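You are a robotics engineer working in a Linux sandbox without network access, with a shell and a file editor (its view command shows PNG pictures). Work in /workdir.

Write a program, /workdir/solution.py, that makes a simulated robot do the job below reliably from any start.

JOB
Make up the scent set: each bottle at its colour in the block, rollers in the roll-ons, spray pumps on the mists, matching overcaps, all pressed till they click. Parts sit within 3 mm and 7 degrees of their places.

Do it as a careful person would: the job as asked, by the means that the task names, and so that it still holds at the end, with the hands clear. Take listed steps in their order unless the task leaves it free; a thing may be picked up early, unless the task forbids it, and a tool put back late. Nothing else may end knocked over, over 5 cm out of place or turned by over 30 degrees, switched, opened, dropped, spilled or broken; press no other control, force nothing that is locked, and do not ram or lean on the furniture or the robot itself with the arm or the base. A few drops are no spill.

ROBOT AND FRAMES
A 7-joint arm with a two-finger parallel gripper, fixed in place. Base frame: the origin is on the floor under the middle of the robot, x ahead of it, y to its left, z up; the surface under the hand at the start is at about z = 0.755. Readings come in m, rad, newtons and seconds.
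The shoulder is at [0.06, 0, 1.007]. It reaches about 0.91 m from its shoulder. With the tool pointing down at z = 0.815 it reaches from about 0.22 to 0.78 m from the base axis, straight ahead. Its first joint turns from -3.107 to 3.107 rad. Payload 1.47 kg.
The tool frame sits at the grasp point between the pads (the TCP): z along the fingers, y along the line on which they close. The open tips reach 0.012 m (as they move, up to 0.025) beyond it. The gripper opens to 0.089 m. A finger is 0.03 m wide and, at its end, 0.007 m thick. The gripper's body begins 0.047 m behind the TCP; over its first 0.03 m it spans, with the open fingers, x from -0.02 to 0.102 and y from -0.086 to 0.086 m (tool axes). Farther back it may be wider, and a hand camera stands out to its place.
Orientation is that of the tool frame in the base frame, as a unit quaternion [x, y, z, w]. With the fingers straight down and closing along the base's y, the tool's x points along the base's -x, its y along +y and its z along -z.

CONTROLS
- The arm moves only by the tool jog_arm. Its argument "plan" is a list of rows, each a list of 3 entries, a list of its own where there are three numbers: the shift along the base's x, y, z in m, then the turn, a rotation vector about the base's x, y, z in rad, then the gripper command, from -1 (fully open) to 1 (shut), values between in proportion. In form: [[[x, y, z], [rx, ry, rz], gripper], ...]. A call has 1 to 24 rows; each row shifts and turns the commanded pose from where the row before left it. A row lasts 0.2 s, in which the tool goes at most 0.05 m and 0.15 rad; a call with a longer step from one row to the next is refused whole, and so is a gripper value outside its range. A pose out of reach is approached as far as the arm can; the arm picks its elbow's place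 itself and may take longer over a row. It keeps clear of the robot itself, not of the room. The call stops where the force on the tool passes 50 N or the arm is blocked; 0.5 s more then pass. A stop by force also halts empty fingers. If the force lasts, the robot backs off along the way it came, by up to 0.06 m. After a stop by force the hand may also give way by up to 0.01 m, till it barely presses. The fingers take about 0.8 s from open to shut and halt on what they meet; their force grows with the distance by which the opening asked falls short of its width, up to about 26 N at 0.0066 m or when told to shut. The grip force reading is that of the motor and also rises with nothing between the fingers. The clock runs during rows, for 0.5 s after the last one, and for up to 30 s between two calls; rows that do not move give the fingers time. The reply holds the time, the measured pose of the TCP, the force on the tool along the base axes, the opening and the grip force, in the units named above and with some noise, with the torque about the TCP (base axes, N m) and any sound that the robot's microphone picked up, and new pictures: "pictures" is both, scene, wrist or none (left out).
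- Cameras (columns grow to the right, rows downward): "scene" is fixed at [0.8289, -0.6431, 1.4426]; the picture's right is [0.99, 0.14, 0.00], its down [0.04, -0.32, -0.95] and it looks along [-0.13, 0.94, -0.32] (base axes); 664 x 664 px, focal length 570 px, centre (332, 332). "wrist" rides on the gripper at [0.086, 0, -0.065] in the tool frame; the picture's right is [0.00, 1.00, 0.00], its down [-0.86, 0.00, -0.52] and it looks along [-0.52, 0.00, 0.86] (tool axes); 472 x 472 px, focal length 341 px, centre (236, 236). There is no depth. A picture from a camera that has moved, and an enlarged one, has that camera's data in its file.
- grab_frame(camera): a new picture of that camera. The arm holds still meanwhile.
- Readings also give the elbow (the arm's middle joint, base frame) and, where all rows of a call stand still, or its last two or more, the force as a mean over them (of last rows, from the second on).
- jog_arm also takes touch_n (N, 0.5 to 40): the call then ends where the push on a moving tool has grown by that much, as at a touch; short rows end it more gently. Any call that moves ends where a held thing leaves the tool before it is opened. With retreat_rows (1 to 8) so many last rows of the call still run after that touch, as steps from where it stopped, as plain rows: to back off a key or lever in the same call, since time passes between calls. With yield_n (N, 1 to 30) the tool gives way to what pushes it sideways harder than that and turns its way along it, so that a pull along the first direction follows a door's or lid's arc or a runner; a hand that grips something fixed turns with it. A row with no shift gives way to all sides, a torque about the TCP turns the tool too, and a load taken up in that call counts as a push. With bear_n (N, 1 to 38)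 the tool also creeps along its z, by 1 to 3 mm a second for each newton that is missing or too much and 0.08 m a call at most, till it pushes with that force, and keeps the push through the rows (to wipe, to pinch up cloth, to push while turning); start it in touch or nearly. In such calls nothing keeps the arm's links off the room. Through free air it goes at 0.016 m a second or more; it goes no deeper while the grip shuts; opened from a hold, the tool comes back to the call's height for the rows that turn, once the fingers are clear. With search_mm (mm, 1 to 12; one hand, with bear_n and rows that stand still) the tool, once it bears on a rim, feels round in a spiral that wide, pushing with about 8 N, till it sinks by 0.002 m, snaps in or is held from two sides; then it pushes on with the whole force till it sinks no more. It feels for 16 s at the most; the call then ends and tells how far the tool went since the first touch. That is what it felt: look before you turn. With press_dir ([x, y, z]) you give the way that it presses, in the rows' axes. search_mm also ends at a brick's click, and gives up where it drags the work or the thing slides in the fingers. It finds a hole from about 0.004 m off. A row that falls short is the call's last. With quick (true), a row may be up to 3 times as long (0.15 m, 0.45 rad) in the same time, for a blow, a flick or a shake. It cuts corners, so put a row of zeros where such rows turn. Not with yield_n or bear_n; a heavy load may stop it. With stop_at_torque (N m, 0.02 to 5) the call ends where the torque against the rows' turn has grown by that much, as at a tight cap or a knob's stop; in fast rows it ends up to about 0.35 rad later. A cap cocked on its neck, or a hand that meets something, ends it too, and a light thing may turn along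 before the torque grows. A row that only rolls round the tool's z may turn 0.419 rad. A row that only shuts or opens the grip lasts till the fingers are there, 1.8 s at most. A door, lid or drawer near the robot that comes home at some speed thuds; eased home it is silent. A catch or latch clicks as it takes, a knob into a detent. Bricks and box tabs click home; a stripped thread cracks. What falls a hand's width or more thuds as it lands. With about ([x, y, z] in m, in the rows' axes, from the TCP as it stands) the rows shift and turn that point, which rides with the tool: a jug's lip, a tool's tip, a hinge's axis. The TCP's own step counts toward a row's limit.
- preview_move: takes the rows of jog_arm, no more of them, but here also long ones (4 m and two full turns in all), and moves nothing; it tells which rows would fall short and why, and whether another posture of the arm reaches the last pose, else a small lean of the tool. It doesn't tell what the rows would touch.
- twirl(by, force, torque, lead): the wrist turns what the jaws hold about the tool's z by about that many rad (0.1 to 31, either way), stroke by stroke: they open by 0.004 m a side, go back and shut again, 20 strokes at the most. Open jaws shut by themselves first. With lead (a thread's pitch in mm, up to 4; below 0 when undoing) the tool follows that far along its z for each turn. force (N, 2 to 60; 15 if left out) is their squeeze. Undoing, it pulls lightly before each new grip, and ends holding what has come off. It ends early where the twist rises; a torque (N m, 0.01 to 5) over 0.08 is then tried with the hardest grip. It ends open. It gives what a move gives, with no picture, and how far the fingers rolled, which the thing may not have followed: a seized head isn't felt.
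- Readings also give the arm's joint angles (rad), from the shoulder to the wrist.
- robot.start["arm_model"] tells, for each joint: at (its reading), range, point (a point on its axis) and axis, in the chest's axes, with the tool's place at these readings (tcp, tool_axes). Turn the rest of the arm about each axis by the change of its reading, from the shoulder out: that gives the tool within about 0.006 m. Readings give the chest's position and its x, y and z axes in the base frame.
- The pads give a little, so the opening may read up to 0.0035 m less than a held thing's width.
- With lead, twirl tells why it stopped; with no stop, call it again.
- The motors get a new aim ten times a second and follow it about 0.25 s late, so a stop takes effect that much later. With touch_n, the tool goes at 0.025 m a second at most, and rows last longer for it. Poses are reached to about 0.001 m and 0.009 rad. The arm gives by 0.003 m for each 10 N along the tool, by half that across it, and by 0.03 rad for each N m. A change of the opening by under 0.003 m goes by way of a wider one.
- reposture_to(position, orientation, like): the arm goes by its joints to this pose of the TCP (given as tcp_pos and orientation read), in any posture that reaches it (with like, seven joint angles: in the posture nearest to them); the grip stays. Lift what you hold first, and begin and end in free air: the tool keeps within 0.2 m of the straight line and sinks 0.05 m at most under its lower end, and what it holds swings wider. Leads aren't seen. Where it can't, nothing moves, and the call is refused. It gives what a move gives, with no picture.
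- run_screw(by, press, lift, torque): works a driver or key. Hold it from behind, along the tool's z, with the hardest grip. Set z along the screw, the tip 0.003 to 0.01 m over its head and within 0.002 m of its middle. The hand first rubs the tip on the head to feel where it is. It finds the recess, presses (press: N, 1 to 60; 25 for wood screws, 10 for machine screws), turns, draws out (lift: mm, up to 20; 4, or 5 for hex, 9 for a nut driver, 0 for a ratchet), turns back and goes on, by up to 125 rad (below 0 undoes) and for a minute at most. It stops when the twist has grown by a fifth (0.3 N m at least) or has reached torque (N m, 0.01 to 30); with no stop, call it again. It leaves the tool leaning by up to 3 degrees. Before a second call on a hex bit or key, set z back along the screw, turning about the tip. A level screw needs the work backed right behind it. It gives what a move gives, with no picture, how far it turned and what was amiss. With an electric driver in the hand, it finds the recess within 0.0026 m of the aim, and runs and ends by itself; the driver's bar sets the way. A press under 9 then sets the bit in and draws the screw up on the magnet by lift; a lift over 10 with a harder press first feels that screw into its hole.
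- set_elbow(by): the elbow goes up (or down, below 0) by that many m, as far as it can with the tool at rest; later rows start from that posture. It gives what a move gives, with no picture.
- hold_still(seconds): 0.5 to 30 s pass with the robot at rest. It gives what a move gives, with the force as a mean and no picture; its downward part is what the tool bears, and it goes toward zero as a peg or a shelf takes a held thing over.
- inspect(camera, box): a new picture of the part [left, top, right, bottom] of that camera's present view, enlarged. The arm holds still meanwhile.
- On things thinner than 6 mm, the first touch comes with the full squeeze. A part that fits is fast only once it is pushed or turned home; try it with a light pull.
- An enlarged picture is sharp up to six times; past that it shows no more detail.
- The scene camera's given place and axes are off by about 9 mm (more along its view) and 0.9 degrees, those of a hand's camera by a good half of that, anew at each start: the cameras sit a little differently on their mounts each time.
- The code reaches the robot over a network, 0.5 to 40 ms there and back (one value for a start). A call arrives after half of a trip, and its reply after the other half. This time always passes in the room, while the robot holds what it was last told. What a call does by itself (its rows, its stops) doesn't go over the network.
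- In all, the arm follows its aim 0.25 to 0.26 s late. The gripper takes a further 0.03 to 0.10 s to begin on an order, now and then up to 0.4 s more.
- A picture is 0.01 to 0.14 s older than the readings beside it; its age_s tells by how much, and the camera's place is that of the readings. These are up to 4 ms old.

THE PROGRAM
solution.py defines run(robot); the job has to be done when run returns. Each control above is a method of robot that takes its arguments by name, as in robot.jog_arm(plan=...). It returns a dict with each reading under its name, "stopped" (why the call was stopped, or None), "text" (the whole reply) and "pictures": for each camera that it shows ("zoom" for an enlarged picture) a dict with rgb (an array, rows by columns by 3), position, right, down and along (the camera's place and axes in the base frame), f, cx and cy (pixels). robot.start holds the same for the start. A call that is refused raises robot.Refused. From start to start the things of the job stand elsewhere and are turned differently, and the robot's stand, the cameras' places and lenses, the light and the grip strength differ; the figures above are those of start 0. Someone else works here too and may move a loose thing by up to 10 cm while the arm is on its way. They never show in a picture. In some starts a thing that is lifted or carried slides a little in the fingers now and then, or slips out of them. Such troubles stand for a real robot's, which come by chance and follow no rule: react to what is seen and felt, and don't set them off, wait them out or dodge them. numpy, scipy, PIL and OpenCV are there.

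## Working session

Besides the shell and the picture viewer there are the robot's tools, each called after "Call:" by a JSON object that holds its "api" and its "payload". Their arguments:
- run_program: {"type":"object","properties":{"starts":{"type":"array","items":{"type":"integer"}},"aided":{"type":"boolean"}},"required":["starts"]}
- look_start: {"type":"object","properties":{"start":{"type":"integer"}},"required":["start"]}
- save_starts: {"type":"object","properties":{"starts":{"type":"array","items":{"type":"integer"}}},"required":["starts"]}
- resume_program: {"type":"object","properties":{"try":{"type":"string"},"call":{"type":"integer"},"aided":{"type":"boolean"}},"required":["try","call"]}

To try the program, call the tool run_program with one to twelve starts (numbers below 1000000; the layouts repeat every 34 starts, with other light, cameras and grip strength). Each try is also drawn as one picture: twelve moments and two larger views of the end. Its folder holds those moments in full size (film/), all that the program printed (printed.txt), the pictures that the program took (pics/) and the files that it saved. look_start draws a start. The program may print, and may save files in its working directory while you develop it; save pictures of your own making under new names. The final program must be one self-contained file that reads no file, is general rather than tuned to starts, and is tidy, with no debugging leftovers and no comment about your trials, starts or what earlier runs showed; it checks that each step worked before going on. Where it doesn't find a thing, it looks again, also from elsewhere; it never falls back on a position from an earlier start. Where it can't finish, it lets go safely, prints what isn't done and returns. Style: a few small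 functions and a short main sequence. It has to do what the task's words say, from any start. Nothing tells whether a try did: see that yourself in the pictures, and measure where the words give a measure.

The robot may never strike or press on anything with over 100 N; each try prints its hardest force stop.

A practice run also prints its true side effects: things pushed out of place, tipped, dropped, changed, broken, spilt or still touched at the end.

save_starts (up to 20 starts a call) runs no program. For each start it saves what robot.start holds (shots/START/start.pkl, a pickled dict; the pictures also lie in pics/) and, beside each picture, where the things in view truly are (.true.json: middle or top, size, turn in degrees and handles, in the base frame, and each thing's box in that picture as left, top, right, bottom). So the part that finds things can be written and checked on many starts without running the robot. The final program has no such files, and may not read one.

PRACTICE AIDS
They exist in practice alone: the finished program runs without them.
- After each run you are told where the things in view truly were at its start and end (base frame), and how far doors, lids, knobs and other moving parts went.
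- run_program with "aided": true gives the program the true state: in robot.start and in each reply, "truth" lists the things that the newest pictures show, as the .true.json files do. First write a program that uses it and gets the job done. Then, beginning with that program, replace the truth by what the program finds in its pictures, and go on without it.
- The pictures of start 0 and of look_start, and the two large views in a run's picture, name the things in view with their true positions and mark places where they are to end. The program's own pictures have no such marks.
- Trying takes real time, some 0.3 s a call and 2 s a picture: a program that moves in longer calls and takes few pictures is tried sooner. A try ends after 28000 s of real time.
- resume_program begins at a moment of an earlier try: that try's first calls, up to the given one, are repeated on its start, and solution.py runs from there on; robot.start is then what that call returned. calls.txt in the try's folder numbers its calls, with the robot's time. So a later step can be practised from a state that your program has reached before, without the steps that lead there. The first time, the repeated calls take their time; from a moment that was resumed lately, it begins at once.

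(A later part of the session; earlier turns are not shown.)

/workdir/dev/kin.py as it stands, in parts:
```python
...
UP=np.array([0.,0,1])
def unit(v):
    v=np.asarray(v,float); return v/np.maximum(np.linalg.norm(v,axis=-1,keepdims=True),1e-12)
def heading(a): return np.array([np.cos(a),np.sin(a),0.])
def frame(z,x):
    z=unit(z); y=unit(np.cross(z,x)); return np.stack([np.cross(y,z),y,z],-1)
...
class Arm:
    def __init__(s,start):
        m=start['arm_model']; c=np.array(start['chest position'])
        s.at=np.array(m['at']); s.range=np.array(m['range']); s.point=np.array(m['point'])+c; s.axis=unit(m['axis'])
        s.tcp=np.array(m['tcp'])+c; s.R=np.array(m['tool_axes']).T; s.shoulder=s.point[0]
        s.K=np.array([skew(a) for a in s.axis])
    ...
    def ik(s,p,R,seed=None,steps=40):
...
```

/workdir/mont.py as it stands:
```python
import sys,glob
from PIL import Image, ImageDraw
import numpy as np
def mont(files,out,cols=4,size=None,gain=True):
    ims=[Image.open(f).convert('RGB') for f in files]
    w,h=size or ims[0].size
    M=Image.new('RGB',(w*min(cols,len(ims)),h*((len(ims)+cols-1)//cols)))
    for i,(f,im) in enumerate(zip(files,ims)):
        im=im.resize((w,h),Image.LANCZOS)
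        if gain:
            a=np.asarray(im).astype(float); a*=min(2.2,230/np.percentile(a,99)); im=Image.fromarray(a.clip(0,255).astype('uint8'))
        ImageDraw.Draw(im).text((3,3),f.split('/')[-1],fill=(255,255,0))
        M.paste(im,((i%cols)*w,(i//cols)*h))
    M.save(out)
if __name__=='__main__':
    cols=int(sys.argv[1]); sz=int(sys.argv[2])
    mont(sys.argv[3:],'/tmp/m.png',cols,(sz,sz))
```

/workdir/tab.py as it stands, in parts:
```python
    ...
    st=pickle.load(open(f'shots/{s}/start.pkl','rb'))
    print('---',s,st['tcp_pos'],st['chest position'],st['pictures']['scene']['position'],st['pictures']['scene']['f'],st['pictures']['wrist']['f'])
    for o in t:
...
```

View /tmp/m.png

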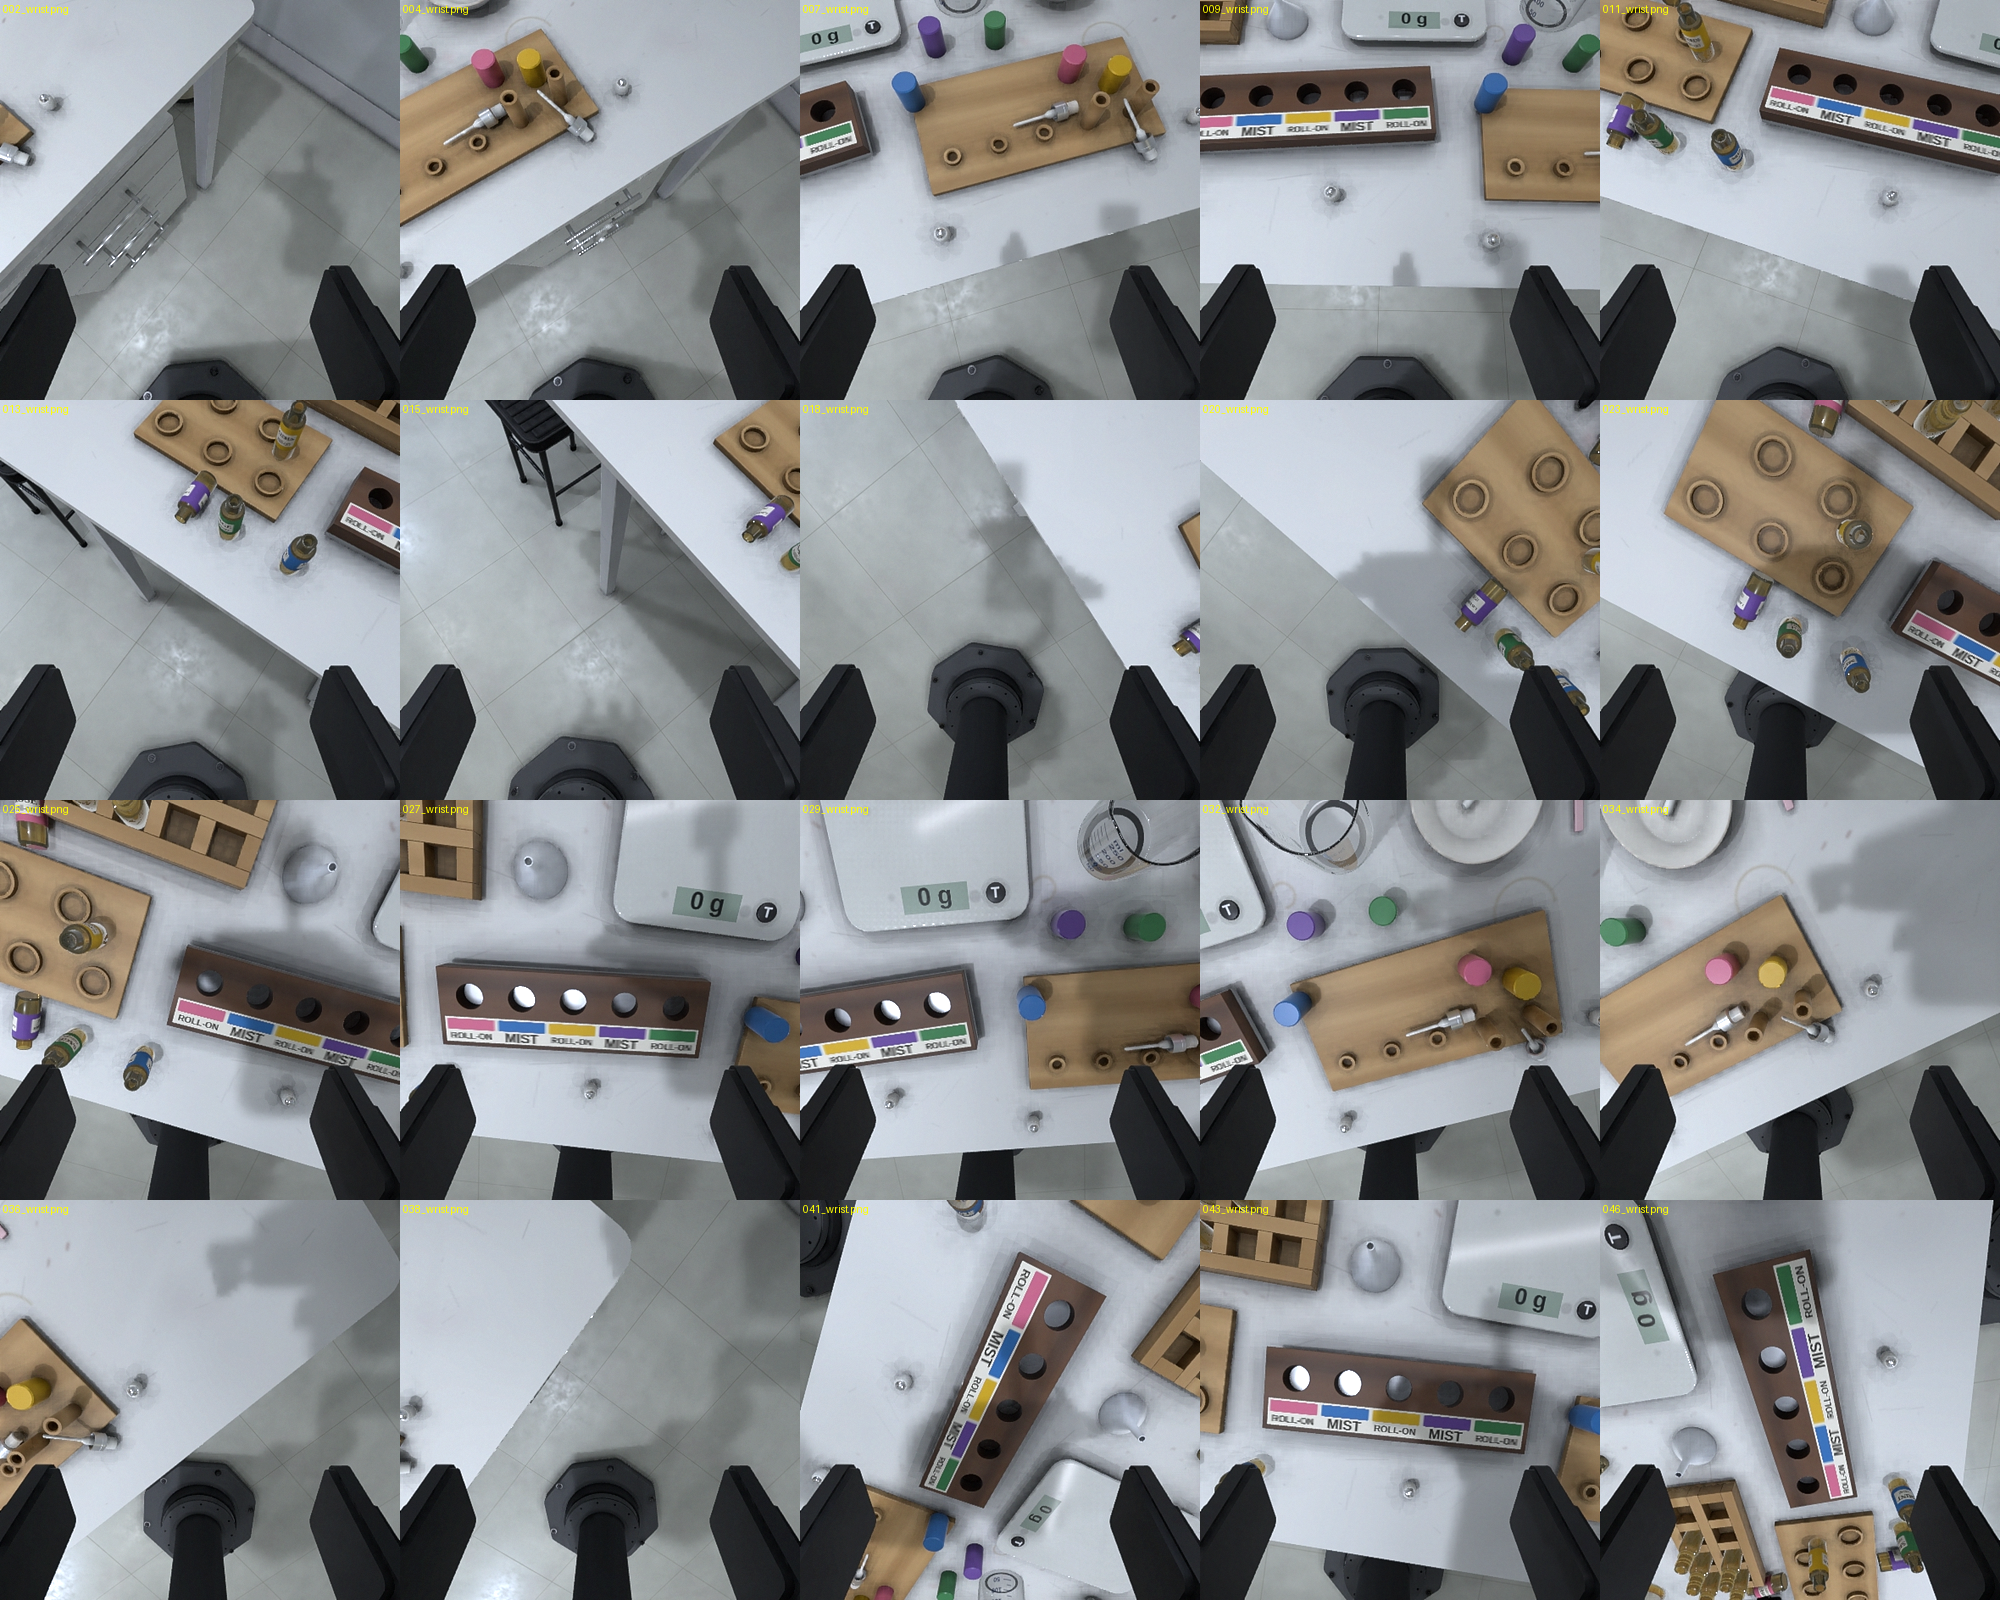

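```bash
cd /workdir; cat > dev/vis.py <<'E'
import cv2, numpy as np
from scipy.spatial.transform import Rotation as Rot
from kin import *
cv2.setNumThreads(1)
HUES={'pink':333,'blue':212,'yellow':48,'purple':263,'green':138}
def turn(v): return Rot.from_rotvec(v).as_matrix()
class Lens:
    def __init__(s): s.shift=np.zeros(3); s.turn=np.eye(3); s.white=np.ones(3)*160
class View:
    def __init__(s,pic,lens):
        s.rgb=pic['rgb']; s.lens=lens; s.f=pic['f']; s.mid=np.array([pic['cx'],pic['cy']])-0.5
        s.c0=np.array(pic['position'],float); s.R0=frame(pic['along'],pic['right'])
    @property
    def R(s): return s.R0@s.lens.turn
    @property
    def c(s): return s.c0+s.R0@s.lens.shift
    def image(s): return (s.rgb/s.lens.white).astype(np.float32)
    def project(s,X):
        v=(X-s.c)@s.R; return s.f*v[...,:2]/np.maximum(v[...,2:],1e-3)+s.mid
    def rays(s,px):
        px=np.asarray(px,float)
        return np.concatenate([(px-s.mid)/s.f,np.ones_like(px[...,:1])],-1)@s.R.T
    def on_level(s,px,z):
        d=s.rays(px); return s.c+d*((z-s.c[2])/d[...,2:])
def sample(img,px,border=np.nan):
    px=np.asarray(px,np.float32); p=px.reshape(len(px),-1,2)
    out=cv2.remap(img,p,None,cv2.INTER_LINEAR,borderValue=(border,)*4)
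    return out.reshape(px.shape[:-1]+img.shape[2:])
def colour_mask(img,name):
    h,s,v=cv2.split(cv2.cvtColor(img,cv2.COLOR_RGB2HSV))
    dh=np.abs((h-HUES[name]+180)%360-180)
    return (dh<(8 if name=='yellow' else 20))&(s>(0.5 if name=='yellow' else 0.25))&(v>0.12)
def patches(view,z):
    img=cv2.GaussianBlur(view.image(),(0,0),0.7); out=[]
    for name in HUES:
        for c in cv2.findContours(colour_mask(img,name).astype(np.uint8),cv2.RETR_EXTERNAL,cv2.CHAIN_APPROX_NONE)[0]:
            if len(c)<30: continue
            w=view.on_level(c[:,0],z)[:,:2].astype(np.float32)*1000
            mid,size,_=cv2.minAreaRect(w)
            if 39<max(size)<52 and 7<min(size)<15: out.append((name,np.array(mid)/1000))
    return out
E
cat > dev/data.py <<'E'
import pickle,glob,numpy as np
from vis import *
def load(run):
    log=pickle.load(open(f'/workdir/runs/{run}/log.pkl','rb')); lens=Lens()
    views=[View(l[1],lens) for l in log]
    px=np.concatenate([v.rgb[::8,::8].reshape(-1,3) for v in views]).astype(float); g=px.mean(1)
    lo,hi=np.percentile(g,[70,95]); lens.white=px[(g>lo)&(g<hi)].mean(0)
    truth=max((l[3] for l in log),key=len)
    return views,lens,truth,log
E
cd dev; cat > t1.py <<'E'
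from data import *
for run in ['006_start0','006_start5','006_start6','006_start7']:
    views,lens,truth,log=load(run); print(run,lens.white.round(),len(truth))
    P={}
    for i,v in enumerate(views):
        for n,p in patches(v,0.782): 
            hsv=cv2.cvtColor(sample(v.image(),v.project(np.array([[*p,0.782]])))[None],cv2.COLOR_RGB2HSV)[0,0]
            P.setdefault(n,[]).append([*p,*hsv])
    for n in P:
        a=np.array(P[n]); print(n,len(a),np.median(a,0).round(3),a.std(0).round(4))
E
python3 t1.py
```

```text
006_start0 [132. 143. 153.] 16
green 8 [  0.442   0.385 136.366   0.455   0.615] [0.002  0.0018 0.5485 0.0125 0.0869]
blue 8 [  0.324   0.48  213.55    0.655   0.913] [0.002  0.002  0.491  0.0126 0.0852]
yellow 7 [ 0.364  0.448 45.145  0.753  1.035] [0.002  0.0019 0.268  0.0206 0.1469]
purple 7 [  0.403   0.416 262.176   0.484   0.77 ] [0.002  0.0019 0.7322 0.0139 0.1139]
pink 8 [2.87000e-01 5.12000e-01 3.39807e+02 4.69000e-01 1.00900e+00] [0.0017 0.0019 0.2495 0.0082 0.1077]
006_start5 [117. 122. 127.] 16
green 8 [  0.49    0.432 134.921   0.455   0.569] [0.0015 0.0032 0.7283 0.0287 0.115 ]
blue 8 [  0.377   0.532 212.68    0.676   0.888] [0.0016 0.0025 0.5165 0.0247 0.106 ]
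yellow 8 [ 0.415  0.499 44.587  0.77   1.03 ] [0.0017 0.0023 0.5228 0.0272 0.1276]
purple 8 [  0.453   0.465 263.784   0.497   0.732] [0.0018 0.0024 0.9543 0.0215 0.105 ]
pink 8 [3.40000e-01 5.65000e-01 3.40542e+02 4.74000e-01 1.03700e+00] [0.0019 0.0019 0.5223 0.0095 0.1029]
006_start6 [131. 131. 132.] 16
yellow 8 [ 0.406  0.434 44.863  0.752  1.059] [0.1312 0.0918 0.4314 0.019  0.1476]
purple 8 [  0.444   0.402 263.616   0.49    0.77 ] [0.0041 0.0035 1.0618 0.0155 0.0906]
green 6 [  0.482   0.371 135.17    0.453   0.555] [0.0042 0.0039 1.3691 0.0134 0.0726]
pink 8 [3.30000e-01 4.98000e-01 3.40421e+02 4.74000e-01 1.04900e+00] [0.0041 0.0039 0.6442 0.0057 0.0727]
blue 8 [  0.368   0.465 213.326   0.657   0.912] [0.004  0.0037 0.5153 0.0202 0.0916]
006_start7 [126. 124. 117.] 16
yellow 8 [ 0.391  0.37  45.105  0.778  0.997] [0.0014 0.0013 0.3056 0.0216 0.1024]
purple 7 [  0.43    0.339 264.226   0.482   0.711] [0.0012 0.0012 0.5523 0.0144 0.1035]
green 7 [  0.468   0.307 132.482   0.467   0.582] [0.0012 0.0015 0.9482 0.0238 0.1016]
pink 8 [3.14000e-01 4.33000e-01 3.40893e+02 4.76000e-01 1.00600e+00] [0.0019 0.0014 0.3907 0.0057 0.0366]
blue 7 [  0.353   0.401 212.902   0.665   0.856] [0.0013 0.001  0.2814 0.0172 0.0378]
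```

```bash
cd /workdir/dev; cat >> vis.py <<'E'
from scipy.optimize import least_squares
def edge_profiles(view,img,pts,tans,reach,step=1.0):
    px=view.project(pts); t=unit(view.project(pts+1e-4*tans)-px); n=np.stack([-t[:,1],t[:,0]],1)
    s=np.arange(-reach-1,reach+2)*step
    prof=sample(img,px[:,None]+s[:,None]*n[:,None])
    g=np.nan_to_num(np.linalg.norm(prof[:,2:]-prof[:,:-2],axis=2))
    sens=np.stack([np.sum((view.project(pts+1e-4*e)-px)*n,1) for e in np.eye(3)],1)/1e-4/step
    return g,sens
def peaks(g):
    k=np.clip(g.argmax(1),1,g.shape[1]-2); i=np.arange(len(g)); a,b,c=g[i,k-1],g[i,k],g[i,k+1]
    ok=(b>a)&(b>c)
    return k-g.shape[1]//2+np.clip(0.5*(a-c)/np.minimum(a-2*b+c,-1e-6),-1,1),b*ok
def rect(cx,cy,w,h,n):
    u=(np.arange(n)+0.5)/n-0.5; m=max(2,int(n*h/w)); v=(np.arange(m)+0.5)/m-0.5
    P=[(cx+w*a,cy+sg*h/2,0) for a in u for sg in(-1,1)]+[(cx+sg*w/2,cy+h*a*0.8,0) for a in v for sg in(-1,1)]
    T=[(1,0,0)]*(2*n)+[(0,1,0)]*(2*m)
    return np.array(P,float),np.array(T,float)
E
cat > t2.py <<'E'
from data import *
order=['pink','blue','yellow','purple','green']
def calib(views,lens):
    obs=[(v,order.index(n),v.project(np.array([*p,0.782]))) for v in views for n,p in patches(v,0.782)]
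    P=[np.median([v.on_level(px,0.782) for v,k,px in obs if k==j],0) for j in range(5)]
    d=P[4]-P[0]; x=np.r_[P[2],np.arctan2(d[1],d[0]),np.zeros(6)]
    def res(x):
        lens.shift=x[4:7]; lens.turn=turn(x[7:])
        return np.concatenate([v.project(x[:3]+heading(x[3])*0.05*(k-2))-px for v,k,px in obs]+[x[4:7]/0.02,x[7:]/0.04])
    r=least_squares(res,x,loss='cauchy',f_scale=0.7,x_scale=[.001]*3+[.01]+[.001]*3+[.003]*3); res(r.x)
    return r.x,np.median(np.abs(r.fun))
def refine(views,lens,x,dims):
    x=x.copy()
    for it in range(6):
        w,h,ox,oy,W,H,hy,hr=dims
        R=turn(UP*x[3]); groups=[]
        rs=[rect(0.05*(k-2),0,w,h,12) for k in range(5)]
        groups.append((np.concatenate([r[0] for r in rs]),np.concatenate([r[1] for r in rs])))
        groups.append(rect(ox,oy,W,H,40))
        a=np.arange(16)*np.pi/8
        groups.append((np.concatenate([np.stack([ox+0.05*(k-2)+hr*np.cos(a),hy+hr*np.sin(a),0*a],1) for k in range(5)]),np.tile(np.stack([-np.sin(a),np.cos(a),0*a],1),(5,1))))
        J=[];r=[];wt=[]
        for v in views:
            img=v.image()
            for gi,(L,T) in enumerate(groups):
                X=x[:3]+L@R.T; g,S=edge_profiles(v,img,X,T@R.T,3,0.6); o,b=peaks(g)
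                Sl=S@R; D=np.zeros((len(L),8)); hor=T[:,0]==1
                if gi==0: D[:,0]=np.where(hor,0,Sl[:,0]*np.sign((L[:,0]+0.025)%0.05-0.025)/2); D[:,1]=np.where(hor,Sl[:,1]*np.sign(L[:,1])/2,0)
                if gi==1: D[:,2]=Sl[:,0]; D[:,3]=Sl[:,1]; D[:,4]=np.where(hor,0,Sl[:,0]*np.sign(L[:,0])/2); D[:,5]=np.where(hor,Sl[:,1]*np.sign(L[:,1]-oy)/2,0)
                if gi==2: D[:,2]=Sl[:,0]; D[:,6]=Sl[:,1]; D[:,7]=Sl[:,0]*T[:,1]-Sl[:,1]*T[:,0]
                J.append(np.c_[S,np.cross(X-x[:3],S)[:,2],-S@v.R0,-np.cross(X-v.c,S)@v.R,D]); r.append(o); wt.append((b>0.06)*1.0)
        J,r,wt=map(np.concatenate,(J,r,wt)); wt=wt/(1+(r/0.7)**2)
        d=np.linalg.solve(J.T@(J*wt[:,None]),J.T@(wt*r))
        x[:4]+=d[:4]; lens.shift=lens.shift+d[4:7]; lens.turn=lens.turn@turn(d[7:10]); dims=dims+d[10:]
    return x,dims,np.median(np.abs(r[wt>0]))*0.6
if __name__=='__main__':
  np.set_printoptions(precision=2,suppress=True,linewidth=150)
  for run in ['006_start0','006_start5','006_start6','006_start7']:
    views,lens,truth,log=load(run); x,e=calib(views,lens)
    print(run,x[:3]*1000,np.degrees(x[3]).round(2),x[4:7]*1000,np.degrees(x[7:]),e.round(2))
    vs=[v for v in views if len(patches(v,0.782))>=3]
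    for sub in (vs,vs[-3:]):
        y,dims,e=refine(sub,lens,x,np.array([46,11,0,16.7,260,80,28.6,12.7])/1000)
        print('   edges  ',y[:3]*1000,np.degrees(y[3]).round(2),lens.shift*1000,np.degrees(Rot.from_matrix(lens.turn).as_rotvec()),e.round(2),dims*1000)
E
python3 t2.py
```

```text
006_start0 [366.17 446.54 782.57] -39.48 [ 2.74 -1.51  1.06] [-0.27  0.13  0.53] 0.14
   edges   [366.1  446.57 782.13] -39.47 [ 3.09 -1.71  1.26] [-0.31  0.05  0.49] 0.17 [ 45.63  10.75  -0.07  16.31 259.05  79.35  28.33  12.5 ]
   edges   [366.41 446.3  781.44] -38.29 [ 1.78 -2.11  1.59] [-0.33  0.28 -0.65] 0.15 [ 45.76  10.76  -0.01  16.36 259.55  79.54  28.41  12.56]
006_start5 [415.71 497.07 782.76] -41.09 [3.13 0.57 5.39] [ 0.08 -0.18 -0.23] 0.08
   edges   [415.74 497.17 782.31] -41.15 [3.21 0.91 5.69] [ 0.15 -0.21 -0.16] 0.15 [ 46.1   11.45  -0.06  16.24 259.66  79.58  28.3   12.76]
   edges   [415.51 497.31 782.56] -41.96 [4.22 0.06 5.7 ] [-0.03 -0.39  0.65] 0.11 [ 46.02  11.46  -0.05  16.23 259.63  79.65  28.31  12.76]
006_start6 [412.07 435.13 782.54] -40.15 [ 1.47 -3.61 -3.22] [ 0.24  0.56 -0.35] 0.13
   edges   [412.03 435.14 782.19] -40.14 [ 1.31 -3.15 -3.37] [ 0.31  0.59 -0.35] 0.15 [ 45.88  11.35  -0.05  16.31 259.33  79.55  28.31  12.72]
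   edges   [412.1  434.96 783.16] -39.54 [ 0.76 -3.42 -4.54] [ 0.21  0.68 -0.96] 0.11 [ 45.99  11.34  -0.07  16.25 259.78  79.86  28.32  12.74]
006_start7 [391.4  370.73 782.65] -39.36 [ 0.33 -3.12 -4.14] [-0.33 -0.1   0.41] 0.19
   edges   [391.45 370.79 782.07] -39.21 [-0.2  -3.86 -3.93] [-0.46 -0.03  0.22] 0.23 [ 46.11  11.51  -0.03  16.17 259.73  79.76  28.28  12.74]
   edges   [391.67 370.54 781.9 ] -38.62 [-1.65 -3.85 -3.8 ] [-0.45  0.23 -0.31] 0.12 [ 45.98  11.34  -0.08  16.23 259.68  79.79  28.35  12.74]
```

```bash
cd /workdir; cat > dev/exp.py <<'E'
import numpy as np, os, sys, time, pickle
from kin import *
from vis import *
np.set_printoptions(precision=4,suppress=True,linewidth=170)
CAM=np.array([0.086,0,-0.065]); AL=unit([-0.516,0,0.8565])
class X:
    def __init__(s,robot):
        s.robot=robot; s.st=robot.start; s.arm=Arm(robot.start) if 'arm_model' in robot.start else None; s.g=-1; s.log=[]; s.lens=Lens()
    @property
    def p(s): return np.array(s.st['tcp_pos'])
    @property
    def R(s): return Rot.from_quat(s.st['orientation']).as_matrix()
    def show(s,tag=''):
        t=s.st; extra={k:v for k,v in t.items() if k not in('stopped','text','clock','tcp_pos','orientation','ft_force','wrist_torque','gripper_width','grasp_force','joint angles','elbow','chest position','chest axes','truth','pictures','arm_model') and 'joints allow' not in k}
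        print(tag,t['clock'],t['tcp_pos'],'F',t['ft_force'],'T',t['wrist_torque'],'w',t['gripper_width'],t['grasp_force'],t['stopped'] or '',extra or '')
    def goto(s,p,R):
        q,ok,span=s.arm.ik(p,R)
        if not ok[0]: print('no ik',q,span); return False
        try: s.st=s.robot.reposture_to(position=list(p),orientation=list(Rot.from_matrix(R).as_quat()),like=list(q[0]))
        except s.robot.Refused as e: print('refused',e); return False
        return True
    def jog(s,rows,**kw):
        s.st=s.robot.jog_arm(plan=[[list(map(float,d)),list(map(float,w)),float(s.g)] for d,w in rows],**kw); return s.st
    def move(s,p,R=None,step=0.03,still=1,**kw):
        d=p-s.p; w=np.zeros(3) if R is None else Rot.from_matrix(R@s.R.T).as_rotvec()
        n=max(1,int(np.ceil(max(np.linalg.norm(d)/step,np.linalg.norm(w)/0.12))))
        return s.jog([(d/n,w/n)]*n+[((0,0,0),(0,0,0))]*still,**kw)
    def grip(s,w):
        s.g=1-w/0.0445; return s.jog([((0,0,0),(0,0,0))])
    def pic(s,name,pt=None,half=None):
        if pt is None: r=s.robot.grab_frame(camera='wrist'); P=r['pictures']['wrist']
        else:
            v=s.R.T@(np.array(pt)-s.p)-CAM; d=v@AL; u=236+340.9*v[1]/d; w=236+340.9*(v@np.cross(AL,[0,1,0]))/d; h=min(236,340.9*half/d)
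            u=np.clip(u,h,472-h); w=np.clip(w,h,472-h)
            r=s.robot.inspect(camera='wrist',box=[u-h,w-h,u+h,w+h]); P=r['pictures']['zoom']
        s.log.append((name,P,{k:s.st[k] for k in('tcp_pos','orientation','gripper_width')},r.get('truth'))); return View(P,s.lens)
    def look(s,c,az,tilt):
        a=tilt+np.radians(31.07); R=frame(heading(az)*np.sin(a)-UP*np.cos(a),heading(az)*np.cos(a)+UP*np.sin(a))
        return s.goto(c-R@CAM,R)
    def save(s): pickle.dump(s.log,open('log.pkl','wb'))
E
cat > solution.py <<'E'
import sys; sys.path.insert(0,'/workdir/dev')
from exp import *
def run(robot):
    x=X(robot); cam=robot.start['pictures']['scene']; V=View(cam,Lens())
    p=np.array([0.55,-0.02,0.98]); d=unit(p-V.c); side=unit(np.cross(d,UP)); z=np.cross(d,side); z*=-np.sign(z[2])
    def shot(name):
        c=V.project(x.p-0.07*x.R[:,2]); h=V.f*0.14/np.linalg.norm(x.p-V.c)
        r=robot.inspect(camera='scene',box=[c[0]-h,c[1]-h,c[0]+h,c[1]+h]); x.log.append((name,r['pictures']['zoom'],{k:x.st[k] for k in('tcp_pos','orientation','gripper_width')},None))
    x.goto(p,frame(z,d))
    for w in (0.089,0.034,0.022,0.0):
        x.grip(w); x.show('grip'); shot('front')
    x.grip(0.03)
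    x.goto(p,frame(z,side)); shot('side')
    R=frame(-UP,heading(0.5)); x.goto(np.array([0.42,0.28,0.86]),R); x.show('at')
    for i in range(3): x.jog([((0,0,0),(0,0,0))]); x.show('zero')
    for i in range(4): x.jog([((0.0005,0,0),(0,0,0))]); x.show('half mm')
    x.move(np.array([0.42,0.28,0.81]),R,still=0); x.show('move'); x.jog([((0,0,0),(0,0,0))]); x.show('zero')
    for w in (0.0,0.014,0.024,0.034,0.05,0.089):
        x.move(np.array([0.42,0.28,0.79]),R); x.grip(w); x.move(np.array([0.42,0.28,0.76]),R,step=0.002,touch_n=3); x.show('touch'); x.jog([((0,0,0),(0,0,0))]*3); x.show('  still')
    x.move(np.array([0.42,0.28,0.85]),R)
    x.save()
E
```

```text
(no output)
```

Call:
{"api": "run_program", "payload": {"starts": [0]}}

```text
start 0: the program ran to its end; ended at 50 s after 47 calls; force stops 0; side effects: none; picture: runs/007_start0/film.png
truly, at the start (base frame, m): walnut scent block middle [0.376, 0.459, 0.768], turned -39.0 degrees; pink scent bottle middle [0.132, 0.656, 0.794], turned 108.0 degrees; blue scent bottle middle [0.222, 0.436, 0.785], turned 60.0 degrees; yellow scent bottle middle [0.235, 0.706, 0.794], turned 112.0 degrees; purple scent bottle middle [0.182, 0.488, 0.785], turned 106.0 degrees; green scent bottle middle [0.024, 0.643, 0.785], turned -49.0 degrees; roller ball plug middle [0.346, 0.331, 0.767], turned -105.0 degrees; spray pump middle [0.528, 0.11, 0.764], turned 17.0 degrees; roller ball plug middle [0.717, 0.279, 0.762], turned 3.0 degrees; spray pump middle [0.622, 0.082, 0.765], turned -69.0 degrees; roller ball plug middle [0.509, 0.454, 0.767], turned -120.0 degrees; pink overcap middle [0.629, 0.196, 0.78], turned 63.0 degrees; blue overcap middle [0.554, 0.316, 0.782], turned -130.0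 degrees; yellow overcap middle [0.679, 0.164, 0.78], turned -44.0 degrees; purple overcap middle [0.624, 0.321, 0.773], turned 73.0 degrees; green overcap middle [0.573, 0.243, 0.78], turned -49.0 degrees
truly, at the end (base frame, m): walnut scent block middle [0.376, 0.459, 0.768], turned -39.0 degrees; pink scent bottle middle [0.132, 0.656, 0.794], turned 108.0 degrees; blue scent bottle middle [0.222, 0.436, 0.785], turned 60.0 degrees; purple scent bottle middle [0.182, 0.488, 0.785], turned 106.0 degrees; green scent bottle middle [0.024, 0.643, 0.785], turned -49.0 degrees; roller ball plug middle [0.346, 0.331, 0.767], turned -105.0 degrees; spray pump middle [0.528, 0.11, 0.764], turned 17.0 degrees; roller ball plug middle [0.717, 0.279, 0.762], turned 3.0 degrees; spray pump middle [0.622, 0.082, 0.765], turned -69.0 degrees; roller ball plug middle [0.509, 0.454, 0.767], turned -120.0 degrees; pink overcap middle [0.63, 0.196, 0.78], turned 62.0 degrees; blue overcap middle [0.554, 0.316, 0.782], turned -130.0 degrees; yellow overcap middle [0.679, 0.164, 0.78], turned -44.0 degrees; purple overcap middle [0.624, 0.321, 0.773], turned 73.0 degrees; green overcap middle [0.573, 0.243, 0.78], turned -49.0 degrees; closure board middle [0.585, 0.21, 0.782], turned -44.0 degrees
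force on the tool changed by as much as was asked; the commanded pose now lies on the row's line, as far along as the tool got {'stopped in row 7': "the force on the tool changed by as much as was asked; the commanded pose now lies on the row's line, as far along as the tool got"}
  still 28.1 [0.42, 0.2798, 0.7802] F [0.3, -0.3, 0.0] T [-0.02, -0.01, 0.01] w 0.014 0.0  {'mean force': [-0.01, -0.06, 0.34]}
touch 31.8 [0.4195, 0.2806, 0.7802] F [-0.5, -0.4, 0.1] T [0.0, -0.01, 0.01] w 0.0241 0.0 stopped in row 7: the force on the tool changed by as much as was asked; the commanded pose now lies on the row's line, as far along as the tool got {'stopped in row 7': "the force on the tool changed by as much as was asked; the commanded pose now lies on the row's line, as far along as the tool got"}
  still 32.9 [0.4196, 0.2807, 0.7803] F [0.3, 0.1, 0.4] T [0.01, -0.02, -0.01] w 0.0241 0.1  {'mean force': [-0.2, 0.05, 0.38]}
touch 36.8 [0.4207, 0.2796, 0.7797] F [0.4, -1.0, 0.0] T [0.01, 0.03, -0.04] w 0.0339 0.0 stopped in row 7: the force on the tool changed by as much as was asked; the commanded pose now lies on the row's line, as far along as the tool got {'stopped in row 7': "the force on the tool changed by as much as was asked; the commanded pose now lies on the row's line, as far along as the tool got"}
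  still 37.9 [0.4207, 0.2797, 0.7798] F [0.0, 0.2, -0.4] T [0.03, -0.03, 0.0] w 0.0339 0.0  {'mean force': [-0.12, -0.26, 0.26]}
touch 41.9 [0.4198, 0.28, 0.7778] F [0.0, 0.8, 0.1] T [-0.03, 0.01, -0.04] w 0.0503 0.1 stopped in row 8: the force on the tool changed by as much as was asked; the commanded pose now lies on the row's line, as far along as the tool got {'stopped in row 8': "the force on the tool changed by as much as was asked; the commanded pose now lies on the row's line, as far along as the tool got"}
  still 43.0 [0.4199, 0.28, 0.7778] F [0.6, -0.5, 1.1] T [-0.03, -0.02, 0.01] w 0.0503 0.1  {'mean force': [-0.27, -0.35, 0.28]}
touch 47.5 [0.4198, 0.2803, 0.7761] F [-0.3, -0.6, 0.5] T [0.0, -0.02, 0.05] w 0.0887 0.1 stopped in row 10: the force on the tool changed by as much as was asked; the commanded pose now lies on the row's line, as far along as the tool got {'stopped in row 10': "the force on the tool changed by as much as was asked; the commanded pose now lies on the row's line, as far along as the tool got"}
  still 48.7 [0.4199, 0.2804, 0.7761] F [-0.8, 0.4, -0.1] T [-0.02, 0.01, 0.02] w 0.0887 0.1  {'mean force': [0.02, 0.06, 0.0]}
```

```bash
cd /workdir; cut -c1-130 runs/007_start0/printed.txt | head -19; cd dev; cat > t3.py <<'E'
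from data import *
from PIL import Image
log=pickle.load(open('/workdir/runs/007_start0/log.pkl','rb'))
out=[]
for name,P,st,_ in log:
    v=View(P,Lens()); R=Rot.from_quat(st['orientation']).as_matrix(); p=np.array(st['tcp_pos'])
    a,z=np.meshgrid(np.arange(-120,120,0.4)/1000,np.arange(-200,50,0.4)/1000)
    ax=R[:,1] if name=='front' else R[:,0]
    im=sample(v.rgb.astype(np.float32),v.project(p+a[...,None]*ax+z[...,None]*R[:,2]),0)
    im=((im/255)**0.6*300).clip(0,255).astype(np.uint8)
    for k in range(-120,121,20):
        cv2.line(im,(int((k+120)/0.4),0),(int((k+120)/0.4),625),(255,255,0) if k else (255,0,0),1); cv2.putText(im,str(k),(int((k+120)/0.4),10),0,0.35,(255,0,0))
    for k in range(-200,51,20):
        cv2.line(im,(0,int((k+200)/0.4)),(600,int((k+200)/0.4)),(255,255,0) if k else (255,0,0),1); cv2.putText(im,str(k),(0,int((k+200)/0.4)),0,0.35,(255,0,0))
    out.append(im)
Image.fromarray(np.concatenate([out[0],out[1],out[4]],1)).save('/tmp/m.png')
E
python3 t3.py
```

```text
grip 2.6 [0.5502, -0.0202, 0.9804] F [0.0, 0.7, 0.0] T [-0.03, 0.01, 0.01] w 0.0886 0.1  {'mean force': [-0.01, -0.18, 0.23]}
grip 4.0 [0.5502, -0.0201, 0.9804] F [-0.5, 0.6, -0.2] T [-0.02, 0.01, -0.01] w 0.0341 0.1  {'mean force': [-0.26, 0.1, 0.04]}
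grip 5.0 [0.5502, -0.0201, 0.9804] F [0.8, 0.3, -0.5] T [-0.02, 0.0, 0.02] w 0.0219 0.0  {'mean force': [0.15, -0.23, 0.1]}
grip 6.1 [0.5502, -0.0201, 0.9804] F [-0.5, 0.5, -0.1] T [0.01, -0.03, -0.01] w 0.0003 20.6  {'mean force': [0.13, 0.09, 0.03]}
at 11.4 [0.419, 0.2804, 0.8601] F [0.0, -0.2, 0.1] T [-0.01, -0.01, -0.03] w 0.03 0.0  
zero 12.2 [0.4199, 0.2803, 0.8599] F [-0.2, 0.2, 0.1] T [-0.01, -0.01, -0.03] w 0.03 0.0  {'mean force': [-0.23, 0.12, 0.07]}
zero 12.9 [0.4199, 0.2803, 0.8599] F [-0.6, -0.9, -0.5] T [0.0, -0.02, 0.01] w 0.03 0.1  {'mean force': [0.34, -0.15, 0.0]}
zero 13.6 [0.4199, 0.2803, 0.8599] F [0.0, 0.5, -0.5] T [0.01, 0.01, 0.0] w 0.03 0.1  {'mean force': [-0.25, -0.08, -0.3]}
half mm 14.3 [0.4199, 0.2803, 0.8599] F [0.0, 0.0, 0.2] T [0.01, 0.02, -0.01] w 0.03 0.0  
half mm 15.1 [0.4212, 0.2803, 0.8601] F [0.1, 0.2, -0.6] T [-0.02, -0.04, 0.0] w 0.03 0.1  
half mm 15.8 [0.4211, 0.2803, 0.86] F [-0.1, -0.5, -0.5] T [-0.01, 0.02, -0.01] w 0.03 0.1  
half mm 16.5 [0.4221, 0.2805, 0.8603] F [-0.3, -0.6, -0.2] T [-0.02, 0.0, 0.0] w 0.03 0.0  
move 17.4 [0.4212, 0.2809, 0.8116] F [-0.3, 0.5, -0.6] T [-0.03, 0.0, -0.02] w 0.03 0.0  
zero 18.2 [0.4207, 0.2807, 0.8114] F [-0.7, -0.6, 0.1] T [0.03, 0.0, 0.0] w 0.03 0.1  {'mean force': [0.21, 0.0, -0.32]}
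touch 22.0 [0.4197, 0.2789, 0.7794] F [0.7, -0.1, 0.1] T [0.04, -0.01, -0.01] w 0.0 21.1 stopped in row 6: the force on the tool c
  still 23.2 [0.4197, 0.2789, 0.7794] F [-0.5, -0.4, -0.2] T [-0.04, 0.01, -0.01] w 0.0 21.0  {'mean force': [0.19, 0.05, -0.16]}
touch 26.9 [0.4199, 0.2797, 0.7802] F [-0.2, 0.6, 0.8] T [-0.01, 0.0, 0.01] w 0.014 0.1 stopped in row 7: the force on the tool ch
  still 28.1 [0.42, 0.2798, 0.7802] F [0.3, -0.3, 0.0] T [-0.02, -0.01, 0.01] w 0.014 0.0  {'mean force': [-0.01, -0.06, 0.34]}
touch 31.8 [0.4195, 0.2806, 0.7802] F [-0.5, -0.4, 0.1] T [0.0, -0.01, 0.01] w 0.0241 0.0 stopped in row 7: the force on the tool 
```

View /tmp/m.png

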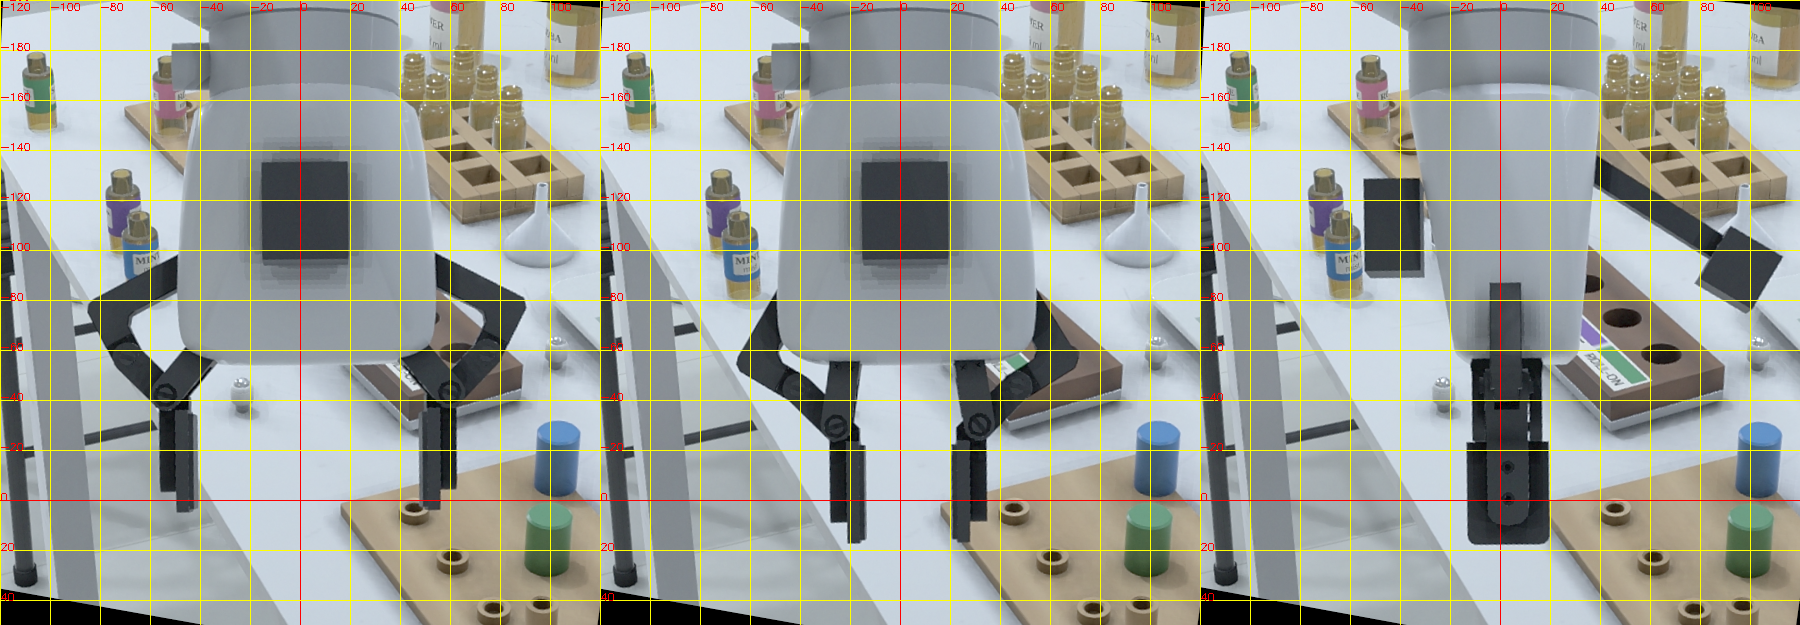

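```bash
cd /workdir
cat > solution.py <<'E'
import sys; sys.path.insert(0,'/workdir/dev')
from exp import *
import t2
def run(robot):
    x=X(robot); truth=robot.start['truth']; T={}
    for o in truth: T.setdefault(o['name'],[]).append(o)
    c=np.array(T['walnut scent block'][0]['centre']); az=np.arctan2(c[1],c[0]-0.06); vs=[]
    for da,tilt,off in [(1.9,-0.45,0),(0,-0.1,0.09),(0,-0.1,-0.09),(-1.9,-0.45,0)]:
        x.look(c+off*heading(az+1.57)-0.3*(heading(az+da)*np.sin(tilt)-UP*np.cos(tilt)),az+da,tilt); vs.append(x.pic('block'))
    x.lens.white=np.array([132,143,153.])
    b,e=t2.calib(vs,x.lens); print(b,e)
    hole=lambda k: np.r_[(b[:3]+heading(b[3])*0.05*(k-2)+heading(b[3]+np.pi/2)*0.02835)[:2],0.782]
    out=heading(b[3]+np.pi/2); D=frame(-UP,out); Z=np.zeros(3)
    def press(n,step,**kw):
        for i in range(n):
            x.jog([(-UP*step,Z),(Z,Z),(Z,Z)],**kw); x.show('   ')
            if x.st['ft_force'][2]>32 or x.st['stopped']: break
    def pick(p,R,w):
        x.goto(p-0.06*R[:,2]+0.04*UP,R); x.grip(w); x.move(p-0.03*R[:,2],R); x.move(p,R,step=0.01); x.show('at '+str(p)); x.grip(0); x.show('shut'); x.move(x.p+0.1*UP); x.pic('held',x.p+0.03*x.R[:,2],0.045)
    def release(w,back=UP):
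        x.grip(w); x.move(x.p+0.07*back); x.move(x.p+0.05*UP)
    # bottles
    for name,k in(('blue',1),('pink',0)):
        o=T[name+' scent bottle'][0]; p=np.array(o['centre']); p[2]=o['foot_top_z'][0]+0.054
        pick(p,D,0.036); x.goto(hole(k)+UP*0.1,D); x.move(hole(k)+UP*0.06,D); x.pic('over',hole(k)+0.02*UP,0.05); x.show('over '+str(hole(k)))
        x.move(x.p-0.035*UP,step=0.003,touch_n=4); x.show('touch'); press(3,0.001); release(0.034); x.pic('placed',hole(k)+0.02*UP,0.05)
    o=T['roller ball plug'][0]; p=np.array(o['centre']); p[2]=o['foot_top_z'][0]+0.034
    pick(p,D,0.026); x.goto(hole(0)+UP*0.13,D); x.move(hole(0)+UP*0.08,D); x.pic('over',hole(0)+0.045*UP,0.035); x.show('over')
    x.move(x.p-0.02*UP,step=0.002,touch_n=3); x.show('touch'); press(12,0.001); x.pic('in',hole(0)+0.045*UP,0.035); release(0.026); x.pic('placed',hole(0)+0.04*UP,0.04)
    o=T['pink overcap'][0]; p=np.array(o['centre']); p[2]=o['foot_top_z'][0]+0.04
    pick(p,D,0.036); x.goto(hole(0)+UP*0.15,D); x.move(hole(0)+UP*0.105,D); x.pic('over',hole(0)+0.055*UP,0.04); x.show('over')
    x.move(x.p-0.045*UP,step=0.003,touch_n=3); x.show('touch'); press(12,0.001); x.pic('in',hole(0)+0.045*UP,0.035); release(0.036); x.pic('placed',hole(0)+0.04*UP,0.04)
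    x.save()
E
```

```text
(no output)
```

Call:
{"api": "run_program", "payload": {"starts": [0], "aided": true}}

```text
start 0: the program ran to its end; ended at 118 s after 100 calls; force stops 0; side effects: none; picture: runs/008_start0/film.png
truly, at the start (base frame, m): walnut scent block middle [0.376, 0.459, 0.768], turned -39.0 degrees; pink scent bottle middle [0.132, 0.656, 0.794], turned 108.0 degrees; blue scent bottle middle [0.222, 0.436, 0.785], turned 60.0 degrees; yellow scent bottle middle [0.235, 0.706, 0.794], turned 112.0 degrees; purple scent bottle middle [0.182, 0.488, 0.785], turned 106.0 degrees; green scent bottle middle [0.024, 0.643, 0.785], turned -49.0 degrees; roller ball plug middle [0.346, 0.331, 0.767], turned -105.0 degrees; spray pump middle [0.528, 0.11, 0.764], turned 17.0 degrees; roller ball plug middle [0.717, 0.279, 0.762], turned 3.0 degrees; spray pump middle [0.622, 0.082, 0.765], turned -69.0 degrees; roller ball plug middle [0.509, 0.454, 0.767], turned -120.0 degrees; pink overcap middle [0.629, 0.196, 0.78], turned 63.0 degrees; blue overcap middle [0.554, 0.316, 0.782], turned -130.0 degrees; yellow overcap middle [0.679, 0.164, 0.78], turned -44.0 degrees; purple overcap middle [0.624, 0.321, 0.773], turned 73.0 degrees; green overcap middle [0.573, 0.243, 0.78], turned -49.0 degrees
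truly, at the end (base frame, m): walnut scent block middle [0.376, 0.459, 0.768], turned -40.0 degrees; pink scent bottle middle [0.307, 0.532, 0.794], turned 108.0 degrees; blue scent bottle middle [0.345, 0.5, 0.794], turned 60.0 degrees; yellow scent bottle middle [0.235, 0.706, 0.794], turned 112.0 degrees; purple scent bottle middle [0.182, 0.488, 0.785], turned 106.0 degrees; green scent bottle middle [0.024, 0.643, 0.785], turned -49.0 degrees; spray pump middle [0.528, 0.11, 0.764], turned 17.0 degrees; roller ball plug middle [0.717, 0.279, 0.762], turned 3.0 degrees; spray pump middle [0.622, 0.082, 0.765], turned -69.0 degrees; roller ball plug middle [0.509, 0.454, 0.767], turned -120.0 degrees; pink overcap middle [0.307, 0.532, 0.829], turned 63.0 degrees; blue overcap middle [0.554, 0.316, 0.782], turned -130.0 degrees; yellow overcap middle [0.679, 0.164, 0.78], turned -44.0 degrees; purple overcap middle [0.624, 0.321, 0.773], turned 73.0 degrees; green overcap middle [0.573, 0.243, 0.78], turned -49.0 degrees; small funnel middle [0.449, 0.598, 0.78], turned -45.0 degrees
.0, 15.9] T [-0.09, 0.04, 0.05] w 0.0144 26.4  {'mean force': [-0.98, -3.57, 14.33]}
    82.8 [0.3076, 0.5345, 0.8501] F [-0.8, -3.6, 14.6] T [-0.1, 0.03, -0.01] w 0.0144 26.0  {'mean force': [-0.74, -3.06, 15.0]}
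at [0.629 0.196 0.804] 92.1 [0.6293, 0.1953, 0.802] F [-0.2, 0.1, -1.9] T [0.01, 0.01, 0.03] w 0.036 0.0  
shut 93.0 [0.6293, 0.1952, 0.8026] F [-0.2, 0.2, 0.5] T [0.0, -0.03, 0.01] w 0.0238 25.4  {'mean force': [-0.1, 0.28, -0.07]}
over 97.5 [0.3066, 0.5308, 0.8889] F [1.0, 0.8, -0.1] T [0.0, -0.01, -0.02] w 0.0238 25.6  
touch 101.0 [0.3078, 0.5319, 0.852] F [-0.9, -0.7, 0.5] T [0.01, 0.02, 0.0] w 0.0238 26.2 stopped in row 15: the force on the tool changed by as much as was asked; the commanded pose now lies on the row's line, as far along as the tool got {'stopped in row 15': "the force on the tool changed by as much as was asked; the commanded pose now lies on the row's line, as far along as the tool got"}
    102.1 [0.3077, 0.532, 0.8519] F [-1.5, 0.6, 2.7] T [-0.01, 0.01, 0.0] w 0.0238 25.9  {'mean force': [-0.21, 0.04, 1.95]}
    103.2 [0.3078, 0.5323, 0.8518] F [-0.8, 0.5, 4.7] T [-0.02, 0.04, -0.01] w 0.0238 25.7  {'mean force': [-0.75, -0.32, 4.04]}
    104.4 [0.3076, 0.5328, 0.8516] F [-0.5, -0.6, 5.2] T [-0.05, -0.01, -0.02] w 0.0238 26.0  {'mean force': [-0.78, -0.88, 5.05]}
    105.5 [0.308, 0.5327, 0.8515] F [-0.8, 0.0, 6.7] T [-0.03, 0.02, 0.01] w 0.0238 25.8  {'mean force': [-0.9, -0.7, 6.29]}
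    106.6 [0.3077, 0.5328, 0.8515] F [-0.1, -0.9, 6.5] T [-0.05, 0.0, 0.01] w 0.0238 26.1  {'mean force': [-0.33, -0.78, 7.3]}
    107.8 [0.3081, 0.5333, 0.8514] F [-0.8, -0.5, 10.1] T [-0.04, 0.07, 0.02] w 0.0238 25.8  {'mean force': [-1.5, -0.9, 8.82]}
    108.9 [0.3076, 0.5326, 0.8506] F [-1.4, -0.7, 9.8] T [-0.17, 0.1, 0.0] w 0.0238 25.7  {'mean force': [-1.54, -1.48, 9.27], 'heard': 'snap'}
    110.0 [0.3077, 0.5327, 0.8505] F [-2.4, -1.9, 11.8] T [-0.17, 0.11, -0.02] w 0.0238 26.1  {'mean force': [-2.27, -2.34, 10.84]}
    111.1 [0.3077, 0.5329, 0.8505] F [-2.8, -2.6, 12.2] T [-0.22, 0.15, -0.04] w 0.0238 26.8  {'mean force': [-2.35, -3.05, 12.6]}
    112.3 [0.3077, 0.5329, 0.8505] F [-1.6, -3.5, 12.4] T [-0.2, 0.13, -0.02] w 0.0238 26.2  {'mean force': [-2.27, -2.69, 12.29]}
    113.4 [0.3078, 0.5331, 0.8506] F [-2.5, -3.9, 16.6] T [-0.25, 0.15, -0.02] w 0.0238 25.4  {'mean force': [-3.19, -3.98, 15.17]}
    114.5 [0.3078, 0.5332, 0.8506] F [-2.8, -4.1, 15.6] T [-0.28, 0.17, 0.0] w 0.0238 25.1  {'mean force': [-3.12, -4.22, 15.38]}
```

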